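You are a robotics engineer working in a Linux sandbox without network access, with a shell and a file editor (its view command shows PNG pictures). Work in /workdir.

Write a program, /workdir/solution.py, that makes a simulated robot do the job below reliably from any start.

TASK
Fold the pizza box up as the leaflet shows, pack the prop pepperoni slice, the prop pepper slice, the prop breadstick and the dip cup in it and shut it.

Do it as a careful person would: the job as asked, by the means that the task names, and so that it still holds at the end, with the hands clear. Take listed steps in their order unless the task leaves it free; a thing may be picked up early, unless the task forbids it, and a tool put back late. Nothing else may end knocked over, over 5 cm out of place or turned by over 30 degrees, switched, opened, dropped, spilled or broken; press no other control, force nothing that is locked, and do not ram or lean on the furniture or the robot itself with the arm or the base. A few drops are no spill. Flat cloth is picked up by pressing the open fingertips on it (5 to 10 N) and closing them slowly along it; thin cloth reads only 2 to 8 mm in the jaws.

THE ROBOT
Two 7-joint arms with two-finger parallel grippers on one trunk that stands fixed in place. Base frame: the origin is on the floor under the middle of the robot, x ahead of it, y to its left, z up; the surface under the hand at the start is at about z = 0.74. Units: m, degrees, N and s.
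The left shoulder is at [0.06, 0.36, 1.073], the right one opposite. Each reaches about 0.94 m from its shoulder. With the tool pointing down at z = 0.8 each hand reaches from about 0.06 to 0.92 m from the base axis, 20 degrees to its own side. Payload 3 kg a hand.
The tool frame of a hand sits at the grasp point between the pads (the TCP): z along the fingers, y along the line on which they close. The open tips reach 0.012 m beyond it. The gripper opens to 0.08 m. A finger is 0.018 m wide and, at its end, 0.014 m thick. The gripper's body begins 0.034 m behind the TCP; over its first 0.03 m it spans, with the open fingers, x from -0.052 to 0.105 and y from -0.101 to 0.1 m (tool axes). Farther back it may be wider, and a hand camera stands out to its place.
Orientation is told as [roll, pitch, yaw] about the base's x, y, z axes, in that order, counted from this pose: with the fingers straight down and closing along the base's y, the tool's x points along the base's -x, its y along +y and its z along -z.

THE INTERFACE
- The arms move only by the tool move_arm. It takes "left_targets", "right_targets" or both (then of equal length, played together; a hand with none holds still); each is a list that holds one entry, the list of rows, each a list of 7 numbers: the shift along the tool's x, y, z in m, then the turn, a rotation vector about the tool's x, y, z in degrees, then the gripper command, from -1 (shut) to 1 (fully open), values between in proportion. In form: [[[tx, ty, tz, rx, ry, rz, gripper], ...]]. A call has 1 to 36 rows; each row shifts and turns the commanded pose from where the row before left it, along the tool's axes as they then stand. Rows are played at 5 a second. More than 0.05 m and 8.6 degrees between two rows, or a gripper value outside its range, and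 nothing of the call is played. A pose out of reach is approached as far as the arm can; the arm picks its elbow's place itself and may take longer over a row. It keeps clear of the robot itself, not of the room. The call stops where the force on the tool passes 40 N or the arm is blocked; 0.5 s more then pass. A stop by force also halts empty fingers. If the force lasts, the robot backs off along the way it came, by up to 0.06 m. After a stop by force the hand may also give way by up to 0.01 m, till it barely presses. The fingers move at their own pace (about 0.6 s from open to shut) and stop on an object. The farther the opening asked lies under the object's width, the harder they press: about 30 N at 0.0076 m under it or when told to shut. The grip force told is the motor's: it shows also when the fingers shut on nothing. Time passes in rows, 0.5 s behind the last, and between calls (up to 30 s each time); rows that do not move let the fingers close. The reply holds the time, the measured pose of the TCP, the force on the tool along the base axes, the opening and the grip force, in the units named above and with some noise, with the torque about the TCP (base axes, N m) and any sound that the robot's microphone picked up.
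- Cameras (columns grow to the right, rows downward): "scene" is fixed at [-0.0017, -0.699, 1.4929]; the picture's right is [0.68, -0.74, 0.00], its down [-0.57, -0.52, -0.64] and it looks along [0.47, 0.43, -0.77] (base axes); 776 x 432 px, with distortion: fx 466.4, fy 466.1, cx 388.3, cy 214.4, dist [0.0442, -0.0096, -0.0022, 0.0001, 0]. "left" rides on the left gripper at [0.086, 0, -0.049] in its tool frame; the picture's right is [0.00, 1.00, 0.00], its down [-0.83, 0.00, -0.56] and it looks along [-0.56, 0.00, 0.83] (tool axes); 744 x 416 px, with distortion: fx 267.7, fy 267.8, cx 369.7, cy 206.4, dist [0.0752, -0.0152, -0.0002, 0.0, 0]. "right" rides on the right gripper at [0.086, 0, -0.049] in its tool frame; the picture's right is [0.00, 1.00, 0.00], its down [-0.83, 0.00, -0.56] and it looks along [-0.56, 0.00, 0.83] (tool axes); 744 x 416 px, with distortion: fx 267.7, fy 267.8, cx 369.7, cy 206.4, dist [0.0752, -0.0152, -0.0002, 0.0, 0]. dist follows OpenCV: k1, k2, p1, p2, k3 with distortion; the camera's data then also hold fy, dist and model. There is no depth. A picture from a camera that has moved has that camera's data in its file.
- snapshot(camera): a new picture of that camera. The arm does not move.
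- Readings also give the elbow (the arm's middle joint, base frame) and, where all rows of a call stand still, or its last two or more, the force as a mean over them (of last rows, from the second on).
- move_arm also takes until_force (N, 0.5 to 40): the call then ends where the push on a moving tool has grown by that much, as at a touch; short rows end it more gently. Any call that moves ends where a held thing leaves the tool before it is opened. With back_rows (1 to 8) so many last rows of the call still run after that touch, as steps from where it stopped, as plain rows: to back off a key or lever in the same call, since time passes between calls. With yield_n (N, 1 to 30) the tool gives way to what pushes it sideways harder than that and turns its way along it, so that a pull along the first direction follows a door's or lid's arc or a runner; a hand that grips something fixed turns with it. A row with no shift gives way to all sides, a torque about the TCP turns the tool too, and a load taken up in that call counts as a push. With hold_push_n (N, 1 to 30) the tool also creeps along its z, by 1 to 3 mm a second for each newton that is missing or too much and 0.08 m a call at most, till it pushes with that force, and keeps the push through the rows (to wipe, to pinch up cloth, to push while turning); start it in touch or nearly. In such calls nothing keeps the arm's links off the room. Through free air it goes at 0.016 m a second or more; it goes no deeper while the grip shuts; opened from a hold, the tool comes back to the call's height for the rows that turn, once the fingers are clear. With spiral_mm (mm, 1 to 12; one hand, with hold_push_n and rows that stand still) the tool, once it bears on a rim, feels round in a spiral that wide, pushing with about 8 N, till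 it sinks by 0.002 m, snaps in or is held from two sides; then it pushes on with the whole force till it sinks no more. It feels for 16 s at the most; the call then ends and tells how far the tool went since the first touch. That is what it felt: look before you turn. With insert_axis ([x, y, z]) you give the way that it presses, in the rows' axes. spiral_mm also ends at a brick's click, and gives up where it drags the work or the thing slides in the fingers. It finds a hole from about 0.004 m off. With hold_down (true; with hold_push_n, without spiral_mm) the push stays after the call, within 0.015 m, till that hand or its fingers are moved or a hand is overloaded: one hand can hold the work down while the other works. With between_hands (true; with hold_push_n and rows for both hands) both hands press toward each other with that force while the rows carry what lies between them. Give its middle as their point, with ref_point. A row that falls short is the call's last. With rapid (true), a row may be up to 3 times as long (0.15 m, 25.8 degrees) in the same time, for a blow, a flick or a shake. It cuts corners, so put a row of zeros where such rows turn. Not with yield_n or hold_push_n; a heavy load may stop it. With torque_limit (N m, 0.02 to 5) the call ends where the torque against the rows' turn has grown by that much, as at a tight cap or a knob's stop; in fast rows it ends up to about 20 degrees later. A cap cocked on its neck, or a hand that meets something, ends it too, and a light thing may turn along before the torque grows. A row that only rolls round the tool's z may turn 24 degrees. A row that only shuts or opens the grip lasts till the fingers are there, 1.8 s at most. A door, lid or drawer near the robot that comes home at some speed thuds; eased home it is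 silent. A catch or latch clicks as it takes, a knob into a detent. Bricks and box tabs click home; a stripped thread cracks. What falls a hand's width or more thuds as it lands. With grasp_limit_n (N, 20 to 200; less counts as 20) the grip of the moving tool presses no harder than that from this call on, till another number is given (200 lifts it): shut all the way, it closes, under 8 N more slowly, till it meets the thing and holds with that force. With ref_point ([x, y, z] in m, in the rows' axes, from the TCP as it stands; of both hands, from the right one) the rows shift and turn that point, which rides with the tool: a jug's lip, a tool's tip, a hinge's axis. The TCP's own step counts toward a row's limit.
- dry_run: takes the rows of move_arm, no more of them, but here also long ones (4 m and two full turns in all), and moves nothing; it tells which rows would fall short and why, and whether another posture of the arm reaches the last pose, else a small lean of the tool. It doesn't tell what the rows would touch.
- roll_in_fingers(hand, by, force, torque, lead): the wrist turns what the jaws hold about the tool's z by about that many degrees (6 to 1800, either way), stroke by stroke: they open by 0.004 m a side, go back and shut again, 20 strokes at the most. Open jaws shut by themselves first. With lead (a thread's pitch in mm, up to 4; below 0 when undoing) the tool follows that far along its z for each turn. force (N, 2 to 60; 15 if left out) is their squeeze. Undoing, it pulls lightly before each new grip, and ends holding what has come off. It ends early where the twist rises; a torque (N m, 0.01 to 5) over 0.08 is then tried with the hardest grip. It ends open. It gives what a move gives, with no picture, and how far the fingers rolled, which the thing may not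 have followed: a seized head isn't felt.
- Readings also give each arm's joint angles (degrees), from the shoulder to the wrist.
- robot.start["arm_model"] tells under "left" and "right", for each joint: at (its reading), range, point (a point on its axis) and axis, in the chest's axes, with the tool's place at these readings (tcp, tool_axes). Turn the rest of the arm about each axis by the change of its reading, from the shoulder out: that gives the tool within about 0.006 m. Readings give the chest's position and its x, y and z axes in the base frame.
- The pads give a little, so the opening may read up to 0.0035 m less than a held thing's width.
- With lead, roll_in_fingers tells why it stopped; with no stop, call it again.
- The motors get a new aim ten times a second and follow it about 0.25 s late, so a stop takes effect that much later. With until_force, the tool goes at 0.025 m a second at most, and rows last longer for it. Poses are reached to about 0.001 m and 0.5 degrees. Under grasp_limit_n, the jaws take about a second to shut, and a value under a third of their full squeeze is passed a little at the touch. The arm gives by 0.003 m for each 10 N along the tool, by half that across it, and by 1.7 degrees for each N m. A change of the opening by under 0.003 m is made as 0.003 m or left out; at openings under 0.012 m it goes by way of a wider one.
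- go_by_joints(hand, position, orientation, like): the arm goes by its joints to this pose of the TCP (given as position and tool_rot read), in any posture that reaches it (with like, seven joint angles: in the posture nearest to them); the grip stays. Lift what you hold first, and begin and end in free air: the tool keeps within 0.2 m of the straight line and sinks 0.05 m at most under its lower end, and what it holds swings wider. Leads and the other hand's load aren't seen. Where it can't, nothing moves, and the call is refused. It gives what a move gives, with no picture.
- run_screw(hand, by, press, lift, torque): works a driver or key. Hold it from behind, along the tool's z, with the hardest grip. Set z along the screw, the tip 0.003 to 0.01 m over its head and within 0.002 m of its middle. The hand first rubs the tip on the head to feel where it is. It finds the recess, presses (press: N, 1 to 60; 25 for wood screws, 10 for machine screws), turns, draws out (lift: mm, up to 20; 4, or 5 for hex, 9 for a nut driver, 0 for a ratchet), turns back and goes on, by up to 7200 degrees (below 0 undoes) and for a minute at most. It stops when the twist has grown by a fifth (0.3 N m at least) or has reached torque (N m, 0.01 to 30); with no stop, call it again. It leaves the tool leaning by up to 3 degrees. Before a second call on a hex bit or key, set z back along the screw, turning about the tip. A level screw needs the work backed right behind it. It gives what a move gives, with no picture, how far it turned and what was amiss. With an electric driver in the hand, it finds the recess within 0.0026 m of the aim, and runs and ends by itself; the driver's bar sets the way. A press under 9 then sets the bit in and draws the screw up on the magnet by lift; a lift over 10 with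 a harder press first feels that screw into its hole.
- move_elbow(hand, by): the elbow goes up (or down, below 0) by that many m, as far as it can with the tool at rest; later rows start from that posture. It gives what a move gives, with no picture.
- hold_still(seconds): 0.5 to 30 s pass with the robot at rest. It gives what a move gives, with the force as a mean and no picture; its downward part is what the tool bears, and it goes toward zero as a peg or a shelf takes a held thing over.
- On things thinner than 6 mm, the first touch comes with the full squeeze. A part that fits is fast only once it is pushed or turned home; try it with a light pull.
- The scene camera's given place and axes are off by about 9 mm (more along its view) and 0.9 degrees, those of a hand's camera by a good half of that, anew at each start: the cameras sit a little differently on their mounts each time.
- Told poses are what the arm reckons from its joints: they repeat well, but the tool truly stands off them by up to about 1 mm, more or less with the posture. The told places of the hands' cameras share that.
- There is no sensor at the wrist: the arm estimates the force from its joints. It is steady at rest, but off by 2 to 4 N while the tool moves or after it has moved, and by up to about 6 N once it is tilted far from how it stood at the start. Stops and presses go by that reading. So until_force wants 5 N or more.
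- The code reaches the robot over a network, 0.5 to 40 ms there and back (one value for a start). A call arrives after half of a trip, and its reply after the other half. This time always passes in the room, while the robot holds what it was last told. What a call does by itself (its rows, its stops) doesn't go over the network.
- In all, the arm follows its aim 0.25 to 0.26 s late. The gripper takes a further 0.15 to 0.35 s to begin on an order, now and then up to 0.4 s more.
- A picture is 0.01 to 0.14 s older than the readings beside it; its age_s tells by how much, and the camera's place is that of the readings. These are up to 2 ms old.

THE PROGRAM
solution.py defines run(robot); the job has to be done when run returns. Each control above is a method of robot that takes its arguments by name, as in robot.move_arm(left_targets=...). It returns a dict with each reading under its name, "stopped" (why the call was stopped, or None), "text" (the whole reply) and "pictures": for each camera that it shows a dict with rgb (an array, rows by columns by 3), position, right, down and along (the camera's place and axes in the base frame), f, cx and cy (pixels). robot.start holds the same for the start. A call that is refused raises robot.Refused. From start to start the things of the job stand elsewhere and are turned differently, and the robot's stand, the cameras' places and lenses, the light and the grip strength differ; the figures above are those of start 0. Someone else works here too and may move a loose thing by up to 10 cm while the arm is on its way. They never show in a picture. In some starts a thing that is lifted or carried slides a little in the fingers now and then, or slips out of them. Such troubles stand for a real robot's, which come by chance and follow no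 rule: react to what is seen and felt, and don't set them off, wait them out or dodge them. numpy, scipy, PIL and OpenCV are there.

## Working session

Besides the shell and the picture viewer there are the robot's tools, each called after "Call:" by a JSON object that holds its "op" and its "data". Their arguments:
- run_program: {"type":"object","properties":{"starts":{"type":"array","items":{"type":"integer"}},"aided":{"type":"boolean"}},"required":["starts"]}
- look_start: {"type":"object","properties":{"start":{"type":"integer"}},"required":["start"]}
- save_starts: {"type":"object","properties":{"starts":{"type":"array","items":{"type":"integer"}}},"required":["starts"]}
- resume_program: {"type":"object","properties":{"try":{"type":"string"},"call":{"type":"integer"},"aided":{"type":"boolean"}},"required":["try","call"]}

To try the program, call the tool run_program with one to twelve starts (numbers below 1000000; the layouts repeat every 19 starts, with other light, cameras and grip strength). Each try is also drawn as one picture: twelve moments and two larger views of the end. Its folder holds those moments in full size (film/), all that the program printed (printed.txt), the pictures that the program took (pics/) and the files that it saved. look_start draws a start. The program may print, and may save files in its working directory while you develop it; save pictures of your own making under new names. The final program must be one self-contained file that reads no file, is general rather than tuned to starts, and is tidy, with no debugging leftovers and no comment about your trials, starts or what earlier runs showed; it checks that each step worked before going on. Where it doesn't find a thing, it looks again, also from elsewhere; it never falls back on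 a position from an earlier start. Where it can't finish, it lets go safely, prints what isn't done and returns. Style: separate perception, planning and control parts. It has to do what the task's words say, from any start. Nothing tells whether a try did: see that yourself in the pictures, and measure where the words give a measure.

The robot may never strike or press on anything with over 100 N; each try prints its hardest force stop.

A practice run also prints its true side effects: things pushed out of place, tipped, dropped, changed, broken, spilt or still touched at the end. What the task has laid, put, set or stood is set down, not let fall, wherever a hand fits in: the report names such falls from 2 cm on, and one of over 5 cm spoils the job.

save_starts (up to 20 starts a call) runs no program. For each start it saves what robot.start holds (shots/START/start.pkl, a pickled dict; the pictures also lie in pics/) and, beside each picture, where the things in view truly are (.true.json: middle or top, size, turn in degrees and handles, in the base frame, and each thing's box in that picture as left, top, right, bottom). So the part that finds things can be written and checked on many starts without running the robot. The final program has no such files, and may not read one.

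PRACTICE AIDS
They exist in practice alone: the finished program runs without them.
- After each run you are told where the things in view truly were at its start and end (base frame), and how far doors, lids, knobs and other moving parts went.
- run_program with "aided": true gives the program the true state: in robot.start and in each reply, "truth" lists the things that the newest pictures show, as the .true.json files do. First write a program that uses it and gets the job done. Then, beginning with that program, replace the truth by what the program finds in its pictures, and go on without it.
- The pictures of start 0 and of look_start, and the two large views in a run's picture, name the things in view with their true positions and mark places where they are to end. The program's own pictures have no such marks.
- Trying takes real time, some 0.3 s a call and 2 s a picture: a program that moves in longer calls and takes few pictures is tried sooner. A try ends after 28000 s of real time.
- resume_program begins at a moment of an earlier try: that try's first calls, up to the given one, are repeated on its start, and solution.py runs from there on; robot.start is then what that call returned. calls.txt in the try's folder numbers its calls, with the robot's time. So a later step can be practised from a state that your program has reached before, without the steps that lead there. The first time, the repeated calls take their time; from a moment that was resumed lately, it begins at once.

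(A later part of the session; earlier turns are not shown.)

```bash
cd /workdir; ls; wc -l src/*.py; cat runs/084_start18/looks.txt | tail -60
```

```text
dev
pics
runs
shots
solution.py
src
start0
v
  221 src/a_model.py
  421 src/b_perception.py
  443 src/c_planning.py
  477 src/d_control.py
  331 src/e_job.py
 1893 total
#26 t16 find places 500.0 q0.00 [ 525.  -143.7   10. ] err[0.9 0.7 0.1] 
#34 t25  q0.95 [ 524.9 -143.3   10. ] err[0.7 1.1 0.1] 
#59 t49  q0.95 [ 498.3 -143.6   -0.3] err[1.2 1.  0.1] 
#82 t67  q0.92 [ 498.1 -110.8   -0.2] err[0.9 1.3 0.2] 
#124 t92  q0.95 [ 497.6 -111.    -0. ] err[0.4 1.2 0.3] 
#124 t92 lay  mounts [ 0.7  0.7  3.3  0.   0.2 -0.2  2.7  3.7  1.7 -0.4 -0.1 -0.2] q0.95 [ 497.6 -111.    -0. ] err[0.4 1.2 0.3] 
#172 t153  q0.90 [ 499.8 -110.5    0.6] err[0.7 1.1 0.2] NS=84/84
#219 t208  q0.92 [ 498.7 -109.4    1.1] err[0.4 1.2 0.3] FS=87/87 FBE=-12/-12 FFE=-12/-12
#266 t268  q0.88 [ 498.6 -109.9    1.1] err[0.3 0.7 0.3] NFE=89/88 FFE=89/88
#313 t332  q0.86 [ 498.5 -109.2    1.2] err[0.7 1.3 0.3] NBE=86/89 FBE=88/90
#398 t400  q0.90 [ 500.  -109.8    1.2] err[0.9 0.6 0.2] Fr=91/89 Top=89/87 In=90/92
#417 t418  q0.92 [495.6  95.3   0.7] err[1.  0.6 0.3] 
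#467 t476  q0.90 [495.6  95.4   0.7] err[0.9 0.6 0.3] Fl=79/79
#517 t539  q0.89 [493.1  95.2   1.6] err[1.1 0.4 0.4] NW=94/95
#564 t597  q0.89 [489.8  95.8   2.2] err[0.9 0.1 0.4] FW=94/94
#599 t644  q0.88 [490.2  95.3   2.3] err[  1.2 -11.4   0.7] Bk=38/-0 Lid=12/11
  park pepperoni [863.  181.6 161.4]->[806. 248.] left lean w74
#627 t672  q0.88 [490.2  95.3   2.3] err[  1.2 -11.5   0.7] Bk=38/-0
#656 t703  q0.86 [490.3  95.3   2.3] err[1.1 0.  0. ] 
#687 t732  q0.86 [490.1  95.5   2.3] err[0.9 0.2 0.1] 
   SETBACK 702 carry:1546 t=748 l [725.2 -28.2  85.6] F[ 0.7  0.7 -0.4] w5.0 r [ 400.2 -539.9  301.4] F[-0.9  1.8  0.7] w80.1 J[ 23 52 8 81 -2 34 -66] [ -6 -29 -21 150 -12 58 -18] breadstic[739 -69  11 142] stopped in row 6 (left hand): the held thing left the tool; the commanded pose is now the measured one
#719 t760  q0.87 [490.1  95.3   2.3] err[ 0.9 -0.   0. ] 
  park breadstic [738.7 -69.  142.2]->[686. 128.] left lean w26
#752 t792  q0.85 [489.5  95.    2.4] err[ 0.8 -0.1  0.1] 
#783 t821  q0.84 [489.5  95.1   2.3] err[ 0.8 -0.   0. ] 
   SETBACK 796 carry:1546 t=834 l [737.   28.8  88.7] F[1.4 0.1 0.4] w36.1 r [ 399.9 -540.2  299.7] F[-2.2  0.7  2.1] w80.1 J[ 22 54 7 71 -7 55 -32] [ -8 -28 -19 150 -11 57 -19] dip cup[813  49  14 -68] stopped in row 4 (left hand): the held thing left the tool; the commanded pose is now the measured one
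#813 t845  q0.86 [489.4  95.1   2.4] err[0.7 0.1 0.1] 
  filled #824 dip cup 0.96
  park dip cup [809.9  54.2 120.6]->[758.  76.] left lean w46
#846 t876  q0.86 [489.5  95.    2.4] err[ 0.8 -0.1  0. ] 
  filled #852 dip cup 0.96
#875 t904  q0.86 [489.5  94.9   2.4] err[ 0.8 -0.2  0. ] 
   SETBACK 964 go:1244 t=970 l [519.5 122.2 329. ] F[1.3 2.  1.1] w79.5 r [ 520.  -251.9  329.8] F[-1.5 -0.3  0.5] w80.1 J[ 45 -5 -17 125 -2 60 -136] [ 16 -12 -3 133 -1 60 -151] 
```

```bash
cd /workdir; cat src/e_job.py
```

```text
# ======================================================================================
# The job
# ======================================================================================

FRONT = ('front wall', 'wall top', 'inner wall')
FRONT_SHAPES = ((0, 0), (8, 8), (25, 25), (45, 45), (80, 10), (55, 50), (32, 72), (70, 70), (70, 108), (87, 93))
TRAY_LOCKED = dict.fromkeys(FRONT + ('near wall', 'far wall', 'near front ear', 'far front ear'), 89.5)
KEPT_SHARE = 0.57       # of a fold, once the card has sprung back
LEAST_ANGLE = {'wall': 74, 'ear': 72, 'flap': 70, 'wing': 88}


def guesses(box, crease):
    """The states of the panels beyond a crease among which a look chooses."""
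    ears = [name for name in CREASES if PANELS[name].parent == crease and 'ear' in name.split()]
    if ears and max(box.angles[ear] for ear in ears) < 20:
        return [{crease: a, **dict.fromkeys(ears, -bent)} for a in range(0, 100, 3) for bent in (0, 6, 12, 17)
                if a > 60 or not bent]
    if crease == 'front wall':
        return [dict(zip(FRONT, (a, *shape))) for a in range(0, 100, 4) for shape in FRONT_SHAPES]
    if crease == 'back wall':
        return [{'back wall': min(90, 0.78 * total) + d, 'lid': total - min(90, 0.78 * total) - d}
                for total in range(0, 188, 2) for d in (-20, -10, 0) if min(90, 0.78 * total) + d >= 0]
    return [{crease: a} for a in range(0, 130, 3)]


class Job:
    """Looks, decides what is to be done next, has it done and looks again."""

    def __init__(self, robot):
        self.arms = Arms(robot)
        self.hands = Hands(self.arms)
        self.box = self.table = self.places = None
        self.props, self.packed, self.in_sight = {}, set(), set()

    def steps(self):
        return [('find the blank and the props', self.survey),
                ('lay the blank out', self.lay_out),
                ('fold the side walls', self.fold_sides),
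                ('fold the ears', self.fold_ears),
                ('fold the front wall', self.fold_front),
                ('fold the flap and the wings', self.fold_lid_rim),
                ('stand the lid up', self.raise_lid),
                ('pack the props', self.pack),
                ('shut the box', self.shut)]

    # --- Looking

    def views_from(self, poses):
        self.hands.go(poses, self.box or Box(0, 0, 0))
        return [self.arms.view(hand) for hand in poses]

    def notice(self, views, grid=Grid((550, 50), 560, 1.5)):
        """Take note of the props not yet packed that the views show, and return their kinds."""
        seen = best_sightings(views, grid, self.box, self.table.edge_room(grid.points) > 4,
                              [self.props[kind] for kind in self.packed])
        seen = {kind: prop for kind, prop in seen.items() if kind not in self.packed}
        self.props.update(seen)
        self.in_sight.update(seen)
        return seen

    def survey(self):
        views = []
        for wide in (0, 1, -0.6):
            for poses in survey_poses(wide):
                views += self.views_from(poses)
            box = search_box(views[-6:], Box(550, -150, 0), 400, range(-180, 180, 6))
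            self.arms.mounts[:] = 0
            box, share = fit_box(views, box, reaches=(16, 10, 6, 4, 3, 2), mounts=self.arms.mounts)
            if share > 0.55:
                self.box, self.table = box, Table(views, box)
                self.hands.table = self.table
                self.places = working_places(self.table)
                if len(self.notice(views)) == len(KINDS):
                    return
            views = views if share > 0.55 else []
        raise Unfinished('the blank or a prop is nowhere to be seen')

    def calibrate(self):
        views = [view for poses in calibration_poses(self.box) + [viewing_poses(self.box)]
                 for view in self.views_from(poses)]
        mounts = self.arms.mounts.copy()
        box, share = fit_box(views, self.box, reaches=(8, 5, 3, 2, 2), mounts=self.arms.mounts)
        if share < 0.65:
            self.arms.mounts[:] = mounts
            raise Setback('the close views of the blank do not agree')
        self.box = box

    def look(self, *creases):
        """See where the box is now, and how these creases stand."""
        for higher in (0, 0, 60, 110):
            poses = {hand: shifted(pose, higher * Z) for hand, pose in viewing_poses(self.box).items()}
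            views = self.views_from(poses)
            box, share = self.estimate(views, self.box, creases)
            if share < 0.6:
                found = search_box(views, box, 150 + higher, range(-48, 49, 4))
                found = fit_box(views, found, reaches=(16, 10, 6, 4))[0]
                box, share = max((box, share), self.estimate(views, found, creases), key=lambda e: e[1])
            if share > 0.45:
                moved = np.linalg.norm((box.pose - self.box.pose) * [1, 1, 3])
                self.box = box
                if moved < 50:
                    self.notice(views[:1])
                    return
        raise Unfinished('the box is not to be seen')

    @staticmethod
    def estimate(views, box, creases):
        box = fit_box(views, box, reaches=(10, 5, 3))[0]
        for crease in creases:
            box = search_creases(views, box, crease, guesses(box, crease))
        return fit_box(views, box, [name for name in CREASES if abs(box.angles[name]) > 4], (4, 3, 2, 2))

    def find_prop(self, kind):
        """Look for a prop in the tray, then all over the table."""
        for rounds in [[tray_view(self.box)]] + [survey_poses(wide) for wide in (0, 1, -0.6)]:
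            if kind in self.notice([view for poses in rounds for view in self.views_from(poses)]):
                return
        raise Unfinished(f'the {kind} is nowhere to be seen')

    # --- Trying

    def achieve(self, what, is_done, action, creases=(), tries=4):
        """Repeat an action, which is told the number of its try, until a look shows that it is done."""
        for attempt in range(tries):
            if is_done():
                return
            try:
                action(attempt)
            except Setback as setback:
                print(f'{what}: {setback}')
                self.hands.back_off()
            self.look(*creases)
        if not is_done():
            raise Unfinished(f'could not {what}')

    def stands(self, name):
        return self.box.angles[name] > LEAST_ANGLE[name.split()[-1]]

    def front_state(self):
        curl = self.box.angles['wall top'] + self.box.angles['inner wall']
        if curl > 130 and self.stands('front wall'):
            return 'rolled'
        return 'curled' if curl > 60 and self.box.angles['front wall'] > 30 else 'flat'

    # --- Keeping the box and the props where the hands can work

    def places_ahead(self):
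        return self.places[2 if self.stands('near wing') else 1 if self.front_state() == 'rolled' else 0:]

    def others(self, kind):
        return [prop for name, prop in self.props.items() if name != kind]

    def grasp_for(self, kind):
        return plan_grasp(self.props[kind], self.box, self.others(kind), self.table)

    def approach(self, kind):
        """Go above a prop, look at it from there and return its grasp."""
        for _ in range(4):
            place, grasp = self.props[kind].pose[:2], self.grasp_for(kind)
            if grasp is None:
                self.find_prop(kind)
                continue
            above = drawn_back(grasp.pose)
            self.hands.make_way(grasp.hand, [above])
            self.arms.move(grasp.hand, [standoff(above, self.table), above, above])
            if kind not in self.notice([self.arms.view(grasp.hand)], Grid(place, 260, 1.2)):
                self.find_prop(kind)
            elif np.linalg.norm(self.props[kind].pose[:2] - place) < 12:
                again = self.grasp_for(kind)
                if again and again.hand == grasp.hand:
                    return again
        raise Setback(f'no hand can get at the {kind}')

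    def move_prop(self, grasp, goal, opening):
        prop, hand = self.props[goal.kind], grasp.hand
        pose = carried_to(grasp, prop, goal)
        height = 34 if max(self.box.angles.values()) < 10 else 64
        self.hands.pick_up(prop, grasp, height - prop.z)
        self.hands.carry(hand, [standoff(self.arms.command[hand], self.table), shifted(pose, (height - goal.z) * Z)])
        self.hands.set_down(hand, pose, min(OPEN, opening))
        self.props[goal.kind] = goal
        self.in_sight.discard(goal.kind)

    def park(self, kind, grasp):
        room = working_room(self.box, self.places_ahead(), self.table.grid)
        goal = plan_parking(grasp, self.props[kind], self.others(kind), room, self.table)
        if goal is None:
            raise Unfinished(f'there is no room for the {kind}')
        self.move_prop(grasp, goal, grasp.width + 14)

    def in_the_way(self):
        """The props that lie in the working room."""
        grid = self.table.grid
        room = grid.distance(working_room(self.box, self.places_ahead(), grid))
        return [kind for kind, prop in self.props.items() if grid.look_up(room, prop_hull(prop)).min() < 4]

    def clear_room(self):
        def park_all(_):
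            for kind in sorted(self.in_the_way(), key=lambda name: -self.props[name].pose[1]):
                self.park(kind, self.approach(kind))

        self.achieve('clear the props away', lambda: not self.in_the_way(), park_all, tries=5)

    def keep_place(self):
        """Clear the working room, and bring the box to its place if it is not there."""
        def is_there():
            return np.all(np.abs(self.box.pose - goal) < [14, 18, 4])

        def bring(_):
            self.clear_room()
            if self.stands('near wall'):
                self.hands.drag(self.box, 'front wall' if self.front_state() == 'rolled' else 'near wall', goal)
                self.box = self.box.moved_to(goal)
                return
            scene = self.box, goal, self.table, self.props.values()
            push = plan_push(*scene, failed) or plan_push(*scene)
            if push is None:
                raise Unfinished('the blank cannot be pushed to where both hands reach it')
            failed.append((push.hand, push.spot))
            self.hands.push(push.hand, push.path, self.box)
            failed.pop()
            self.box = push.result

        goal, failed = self.places_ahead()[0], []
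        self.clear_room()
        self.achieve('bring the box to its place', is_there, bring, tries=12)

    # --- The steps

    def lay_out(self):
        self.look()
        self.keep_place()
        calibrated = []
        self.achieve('measure the blank', lambda: calibrated, lambda _: calibrated.append(self.calibrate()))

    def fold(self, name):
        def action(attempt):
            self.keep_place()
            self.hands.fold(self.box, name, min(attempt, 2), 4 * attempt if self.box.angles[name] > 60 else 0)
            self.box = self.box.folded({name: KEPT_SHARE * FOLDS[name].peak})

        self.achieve(f'fold the {name}', lambda: self.stands(name), action, [name], tries=5)

    def fold_sides(self):
        self.fold('near wall')
        self.fold('far wall')

    def fold_ears(self):
        for end in ('front', 'back'):
            ears = [f'{side} {end} ear' for side in ('far', 'near')]

            def action(attempt):
                self.keep_place()
                self.hands.fold_ears(self.box, end, [ear for ear in ears if not self.stands(ear)], 5 * attempt)

            self.achieve(f'fold the {end} ears', lambda: all(map(self.stands, ears)), action, ears)

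    def fold_front(self):
        def action(_):
            if self.front_state() != 'rolled':
                self.keep_place()
            self.hands.fold_front(self.box, self.front_state())
            self.box = self.box.folded(TRAY_LOCKED)
            presses.append(self.arms.clicks)

        def is_locked():
            return self.front_state() == 'rolled' and (self.arms.clicks >= 2 or len(presses) >= 3)

        presses = []
        self.achieve('lock the front wall', is_locked, action, ['near wall', 'far wall', 'front wall'], tries=6)

    def fold_lid_rim(self):
        for name in ('flap', 'near wing', 'far wing'):
            self.fold(name)

    def lid_angle(self):
        return self.box.angles['back wall'] + self.box.angles['lid']

    def raise_lid(self):
        def action(_):
            self.keep_place()
            self.hands.raise_lid(self.box)
            self.box = self.box.folded({'back wall': 40, 'lid': 11})

        self.achieve('stand the lid up', lambda: self.lid_angle() > 40, action, ['back wall'])

    def pack(self):
        for kind in KINDS:
            self.put_in(kind)
            self.packed.add(kind)

    def put_in(self, kind):
        """Set a prop down in the tray. One that has fallen in is set down anew if a hand can get at it."""
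        def is_in():
            return kind in self.in_sight and self.box.holds(self.props[kind]) and (laid or not self.grasp_for(kind))

        def action(_):
            grasp = self.approach(kind)
            if not grasp.upright:
                self.park(kind, grasp)
                return
            goal = plan_packing(grasp, self.props[kind], self.box, self.others(kind))
            if goal is None:
                raise Unfinished(f'there is no room in the tray for the {kind}')
            self.move_prop(grasp, goal, grasp.width + 6)
            laid.append(goal)
            self.notice([self.arms.view(grasp.hand)], Grid(self.box.origin, 200, 1.2))

        laid = []
        self.achieve(f'pack the {kind}', is_in, action, tries=6)

    def shut(self):
        def action(_):
            self.hands.shut_lid(self.box)

        self.achieve('shut the lid', lambda: self.lid_angle() > 175, action, ['back wall'])


def run(robot):
    job = Job(robot)
    steps = job.steps()
    for done, (_, step) in enumerate(steps):
        try:
            step()
        except (Setback, Unfinished) as reason:
            job.hands.back_off()
            print(f'Stopped: {reason}. Not done: {", ".join(name for name, _ in steps[done:])}.')
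            return
    print('The box is folded, packed and shut.')
```

```bash
cd /workdir; cat src/b_perception.py | sed -n 230,421p; tail -c 1500 runs/084_start18/looks.txt; cat runs/084_start18/printed.txt; ls runs/084_start18 runs/084_start18/pics | tail -50; cat dev/ov.py
```

```text
        for view in views:
            edges = EDGES.visible(view, box)
            if edges:
                offset, found = measure_edges(view, edges, reach)
                slopes.append(edge_slopes(view, box, edges, creases)[found])
                offsets.append(offset[found])
                expected += len(found)
        if sum(map(len, offsets)) < 20:
            return first, 0.0
        slopes, offsets = np.vstack(slopes), np.concatenate(offsets)
        drift = [*(box.pose - first.pose), *(box.angles[c] - first.angles[c] for c in creases)]
        spread = [30, 30, 10] + [4] * len(creases)
        if mounts is None:
            slopes = slopes[:, :len(drift)]
        else:
            drift, spread = drift + [*mounts.ravel()], spread + [*MOUNT_SPREAD] * len(HANDS)
        stiffness = 1 / np.square(spread)
        step = np.zeros(len(drift))
        for scale in (reach, reach / 2, reach / 4, reach / 4):
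            weights = 1 / (1 + ((offsets - slopes @ step) / scale) ** 2)
            step = np.linalg.solve(slopes.T * weights @ slopes + np.diag(stiffness),
                                   slopes.T @ (weights * offsets) - stiffness * drift)
        share = np.sum(np.abs(offsets - slopes @ step) < 1.3) / expected
        box = box.moved_to(box.pose + step[:3]).folded(
            {c: box.angles[c] + d for c, d in zip(creases, step[3:])})
        if mounts is not None:
            mounts += step[-mounts.size:].reshape(mounts.shape)
    return box, share


def agreement(views, box, only=None):
    """How well the pictures bear out the edges of the box, or of the panels beyond one crease."""
    total = 0.0
    for view in views:
        edges = EDGES.visible(view, box, only)
        if edges:
            offset, found = measure_edges(view, edges, 2.5)
            total += np.sum(found * np.exp(-0.5 * (offset / 1.5) ** 2) - 0.3)
    return total


def covers_table(views, box, only):
    """How much of the panels beyond a crease would stand where the pictures show bare table."""
    points = np.vstack([0.75 * corners + 0.25 * corners.mean(0)
                        for name, corners in zip(PANELS, box.corners()) if hangs_on(name, only)])
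    return sum(np.sum((view.sample(view.tint, pixels) > TABLE_TINT) & (view.sample(view.usable, pixels) > 0.99))
               for view in views for pixels in [view.project(points)])


def search_creases(views, box, crease, guesses):
    """The box with the guess (angles by crease, all beyond this one) that suits the pictures clearly best."""
    boxes = [box] + [box.folded(guess) for guess in guesses]
    return max(boxes, key=lambda b: agreement(views, b, crease) - 2 * covers_table(views, b, crease) + 5 * (b is box))


def search_box(views, box, reach, turns, step=6.0):
    """The place near the box's where its outline best matches what is not table."""
    size = step * int(470 / step)
    area, patch = Grid(box.origin, reach + size, step), Grid(box.origin, size, step)
    seen = [np.float32(np.where(tint > TABLE_TINT, -1, 1) * usable)
            for tint, usable in (view.from_above(area) for view in views)]
    best = (-np.inf, box.pose)
    for angle in turns:
        corners = box.moved_to(box.pose + [0, 0, angle]).corners()
        score = 0
        for view, image in zip(views, seen):
            shape = patch.paint([view.on_table(c) for c in corners])
            core = 1 - patch.grown(1 - shape, 30)
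            pattern = np.float32(2.0 * shape - patch.grown(shape, 30) - 0.7 * core)
            score = score + cv2.matchTemplate(image, pattern, cv2.TM_CCORR)
        _, top, _, cell = cv2.minMaxLoc(score)
        shift = (np.array(cell) - (len(score) - 1) / 2) * step
        best = max(best, (top, box.pose + [*shift, angle]), key=lambda b: b[0])
    return box.moved_to(best[1])


# --- The props and the table ------------------------------------------------------------

CUP_TOP, CUP_RING = 26, 19.5
BEARINGS = np.array([heading(a)[:2] for a in range(0, 360, 3)]).T


def fit_prop(view, outline, kind, z):
    """Lay the outline of a kind of prop, standing at the height z, over one seen from above."""
    extent = (outline @ BEARINGS).max(0)

    def misfit(guess):
        swell = guess[3]
        gaps = (view.on_table(prop_hull(Prop(kind, guess[:3], z=z))) @ BEARINGS).max(0) + swell - extent
        return np.append(gaps, 5 * swell)

    middle, _, angle = cv2.minAreaRect(np.float32(outline))
    best = min((least_squares(misfit, [*middle, angle + extra, 0], max_nfev=20) for extra in (0, 90)),
               key=lambda fit: fit.cost)
    return Prop(kind, best.x[:3], np.sqrt(np.mean(best.fun ** 2)), z)


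def name_slice(view, prop):
    """Tell the slices apart by their topping: green rings or red discs."""
    topping = np.array([(x, y, prop.z + 16) for x in np.arange(-20, 21, 1.0) for y in np.arange(-29, 30, 1.0)])
    pixels = view.project(topping @ turn(Z, prop.pose[2]).T + raised(prop.pose[:2], 0))
    green = np.percentile(view.sample(view.greenness, pixels), 25) > PEPPER_GREEN
    return prop._replace(kind='pepper slice' if green else 'pepperoni slice')


def find_props(view, grid, box, within, known=()):
    """The props, other than the known ones, that a view shows whole on a grid, inside the mask within."""
    tint, usable = view.from_above(grid)
    usable &= within
    food = usable & (tint < FOOD_TINT)
    card = grid.paint([view.on_table(c) for c in box.corners()])
    near_card = grid.grown(card, 6) > 0
    pale = usable & (tint < TABLE_TINT) & ~near_card & (grid.grown(food, 5) == 0)
    food &= grid.grown(grid.paint([view.on_table(prop_hull(prop)) for prop in known]), 3) == 0
    props = []
    for kinds, mask in ((('pepper slice', 'breadstick'), food), (('dip cup',), pale)):
        mask = cv2.morphologyEx(np.uint8(mask), cv2.MORPH_OPEN, np.ones((5, 5), np.uint8))
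        for contour in cv2.findContours(mask, cv2.RETR_EXTERNAL, cv2.CHAIN_APPROX_NONE)[0]:
            if not 1100 < cv2.contourArea(contour) * grid.step ** 2 < 12000:
                continue
            outline = grid.places(contour[:, 0])
            blob = grid.paint([outline])
            ring = grid.grown(blob, 8) > grid.grown(blob, 4)
            if not usable[ring].all() or np.mean(((tint > TABLE_TINT) | near_card)[ring]) < 0.6:
                continue
            on_card = card[blob > 0].mean() > 0.6
            prop = min((fit_prop(view, outline, kind, CARD * on_card) for kind in kinds), key=lambda p: p.misfit)
            if prop.misfit < (4 if on_card else 2.5):
                props.append(name_slice(view, prop) if 'slice' in prop.kind else prop)
    return props


def find_cup_on_card(view, box):
    """The cup, in a list, where it stands on or beside the white card: by the dark ring on its lid."""
    grid = Grid(box.to_table(BLANK_MIDDLE), 320, 1.0)
    pixels = view.project(raised(grid.points, CUP_TOP + CARD))
    red = view.sample(view.red, pixels) * view.sample(view.usable, pixels)
    contrasts = []
    for way in BEARINGS.T[::8]:
        inner, ring, outer = (cv2.warpAffine(red, np.column_stack([np.eye(2), -radius * way]), grid.shape)
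                              for radius in (CUP_RING - 3.5, CUP_RING, CUP_RING + 2.5))
        contrasts.append((np.minimum(inner, outer) - ring) / (inner + 20))
    card = grid.paint(box.corners())
    _, contrast, _, cell = cv2.minMaxLoc(np.sort(contrasts, 0)[3] * grid.grown(card, 40))
    cup = Prop('dip cup', np.append(grid.places(np.array(cell)), 0), 2.5, CARD * card[cell[::-1]])
    return [cup] if contrast > 0.04 else []


def filled_share(view, prop):
    """How much of the place where a prop should stand shows something other than the table."""
    grid = Grid(prop.pose, 110, 1.5)
    tint, usable = view.from_above(grid)
    inside = usable & (grid.grown(1 - grid.paint([view.on_table(prop_hull(prop))]), 5) == 0)
    return np.sum(tint[inside] < TABLE_TINT) / max(1, inside.sum())


def best_sightings(views, grid, box, within, known=()):
    """Each kind of prop that the views show, as its steepest and cleanest view has it."""
    found = [(view, find_props(view, grid, box, within, known)) for view in views]
    if not any(prop.kind == 'dip cup' for _, props in found for prop in props):
        found += [(view, find_cup_on_card(view, box)) for view in views]
    sightings = [(np.linalg.norm(view.position[:2] - prop.pose[:2]) + 150 * prop.misfit, prop)
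                 for view, props in found for prop in props]
    best = {}
    for _, prop in sorted(sightings, key=lambda sighting: sighting[0]):
        if all(np.linalg.norm(prop.pose[:2] - other.pose[:2]) > 25 for other in [*best.values(), *known]):
            best.setdefault(prop.kind, prop)
    return best


class Table:
    """The table top as a map: how far each place is from its edge and from things that stay on it."""

    def __init__(self, views, box):
        self.grid = grid = Grid((550, -100), 800, 4.0)
        tints, usable = map(np.array, zip(*[view.from_above(grid) for view in views]))
        seen, bare = usable.sum(0), (usable & (tints > TABLE_TINT)).sum(0)
        top = cv2.morphologyEx(np.uint8(2 * bare > np.maximum(seen, 2)), cv2.MORPH_OPEN, np.ones((3, 3), np.uint8))
        contours = cv2.findContours(top, cv2.RETR_EXTERNAL, cv2.CHAIN_APPROX_SIMPLE)[0]
        corners = grid.places(cv2.boxPoints(cv2.minAreaRect(max(contours, key=cv2.contourArea))))
        self.from_edge = grid.distance(1 - grid.paint([corners]))
        blank = grid.grown(grid.paint(box.corners()), 12)
        covered = np.uint8((self.from_edge > 12) & (seen > 0) & (bare == 0) & (blank == 0))
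        self.fixed = cv2.morphologyEx(covered, cv2.MORPH_OPEN, np.ones((23, 23), np.uint8))
        self.from_fixed = grid.distance(self.fixed)

    def edge_room(self, points):
        return self.grid.look_up(self.from_edge, points)

    def fixed_room(self, points):
        """Distance of points from the leaflet, which stands like a tent and leans away from the robot."""
        return self.grid.look_up(self.from_fixed, points - 0.3 * points[..., 2:] * X)

#627 t672  q0.88 [490.2  95.3   2.3] err[  1.2 -11.5   0.7] Bk=38/-0
#656 t703  q0.86 [490.3  95.3   2.3] err[1.1 0.  0. ] 
#687 t732  q0.86 [490.1  95.5   2.3] err[0.9 0.2 0.1] 
   SETBACK 702 carry:1546 t=748 l [725.2 -28.2  85.6] F[ 0.7  0.7 -0.4] w5.0 r [ 400.2 -539.9  301.4] F[-0.9  1.8  0.7] w80.1 J[ 23 52 8 81 -2 34 -66] [ -6 -29 -21 150 -12 58 -18] breadstic[739 -69  11 142] stopped in row 6 (left hand): the held thing left the tool; the commanded pose is now the measured one
#719 t760  q0.87 [490.1  95.3   2.3] err[ 0.9 -0.   0. ] 
  park breadstic [738.7 -69.  142.2]->[686. 128.] left lean w26
#752 t792  q0.85 [489.5  95.    2.4] err[ 0.8 -0.1  0.1] 
#783 t821  q0.84 [489.5  95.1   2.3] err[ 0.8 -0.   0. ] 
   SETBACK 796 carry:1546 t=834 l [737.   28.8  88.7] F[1.4 0.1 0.4] w36.1 r [ 399.9 -540.2  299.7] F[-2.2  0.7  2.1] w80.1 J[ 22 54 7 71 -7 55 -32] [ -8 -28 -19 150 -11 57 -19] dip cup[813  49  14 -68] stopped in row 4 (left hand): the held thing left the tool; the commanded pose is now the measured one
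#813 t845  q0.86 [489.4  95.1   2.4] err[0.7 0.1 0.1] 
  filled #824 dip cup 0.96
  park dip cup [809.9  54.2 120.6]->[758.  76.] left lean w46
#846 t876  q0.86 [489.5  95.    2.4] err[ 0.8 -0.1  0. ] 
  filled #852 dip cup 0.96
#875 t904  q0.86 [489.5  94.9   2.4] err[ 0.8 -0.2  0. ] 
   SETBACK 964 go:1244 t=970 l [519.5 122.2 329. ] F[1.3 2.  1.1] w79.5 r [ 520.  -251.9  329.8] F[-1.5 -0.3  0.5] w80.1 J[ 45 -5 -17 125 -2 60 -136] [ 16 -12 -3 133 -1 60 -151] 
pack the breadstick: stopped in row 6 (left hand): the held thing left the tool; the commanded pose is now the measured one
pack the dip cup: stopped in row 4 (left hand): the held thing left the tool; the commanded pose is now the measured one
STOPPED pack the props : the dip cup is nowhere to be seen
clicks 2 cpu 35 real 1500s
865_right.json
865_right.png
871_left.json
871_left.png
874_left.json
874_left.png
877_left.json
877_left.png
898_left.json
898_left.png
899_right.json
899_right.png
902_left.json
902_left.png
905_left.json
905_left.png
921_left.json
921_left.png
928_left.json
928_left.png
929_right.json
929_right.png
936_left.json
936_left.png
937_right.json
937_right.png
946_left.json
946_left.png
947_right.json
947_right.png
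956_left.json
956_left.png
957_right.json
957_right.png
966_left.json
966_left.png
967_right.json
967_right.png
974_left.json
974_left.png
975_right.json
975_right.png
982_left.json
982_left.png
983_right.json
983_right.png
991_left.json
991_left.png
992_right.json
992_right.png
"""ov.py RUN STATE pic... : load views, helper for overlays"""
import sys,glob,json,pickle,cv2,numpy as np
G={}
exec(''.join(open(f).read() for f in sorted(glob.glob('/workdir/src/*.py'))),G); globals().update({k:v for k,v in G.items() if not k.startswith('__')})
np.set_printoptions(precision=1,suppress=True,linewidth=200)
def rundir(r): return glob.glob(f'/workdir/runs/{r.split(":")[0]}_start{r.split(":")[1] if ":" in r else "*"}')[0]
def state(r,n):
    st=pickle.load(open(f'{rundir(r)}/state_{n}.pkl','rb')); st['box']=Box(*st['pose'],st['angles']); return st
def table(r):
    t=Table.__new__(Table); t.__dict__.update(pickle.load(open(f'{rundir(r)}/table.pkl','rb'))); t.grid=Grid((550,-100),800,4.0); return t
def load(r,n,mounts,opening=80):
    f=glob.glob(f'{rundir(r)}/pics/{int(n):03d}_*.png')[0]; hand=f.split('_')[-1][:-4]
    j=json.load(open(f[:-4]+'.json')); j['rgb']=cv2.imread(f)[...,::-1].copy()
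    cam=np.column_stack([j['right'],j['down'],j['along']]); loc=np.array([[0,1,0],[-0.8290,0,-0.5592],[-0.5592,0,0.8290]]).T
    axes=cam@loc.T; pos=np.array(j['position'])*1000-TABLE_ORIGIN-axes@[86,0,-49]
    v=View(hand,j,mounts[HANDS.index(hand)],finger_shapes(Pose(pos,axes,opening),6)); v.rgb=j['rgb']; return v
def overlay(v,box,scale=3,crop=None,reach=2.5):
    im=cv2.resize(v.rgb[...,::-1],None,fx=scale,fy=scale,interpolation=cv2.INTER_CUBIC)
    e=EDGES.visible(v,box)
    if e:
        off,found=measure_edges(v,e,reach)
        for p,f,o in zip(e.pixels,found,off): cv2.circle(im,tuple(np.int32((p+0.5)*scale)),1,(0,200,0) if f and abs(o)<1.3 else (0,0,255),-1)
        if crop is None:
            lo,hi=e.pixels.min(0)-12,e.pixels.max(0)+12; crop=(*np.maximum(lo,0),*hi)
    if crop is not None:
        a=np.int32(np.array(crop)*scale); im=im[a[1]:a[3],a[0]:a[2]]
    return im
def save(ims,f='/workdir/v/a.png',w=1500):
    h=max(i.shape[0] for i in ims); im=np.hstack([cv2.copyMakeBorder(i,0,h-i.shape[0],0,4,0) for i in ims])
    if im.shape[1]>w: im=cv2.resize(im,None,fx=w/im.shape[1],fy=w/im.shape[1],interpolation=cv2.INTER_AREA)
    cv2.imwrite(f,im)
```

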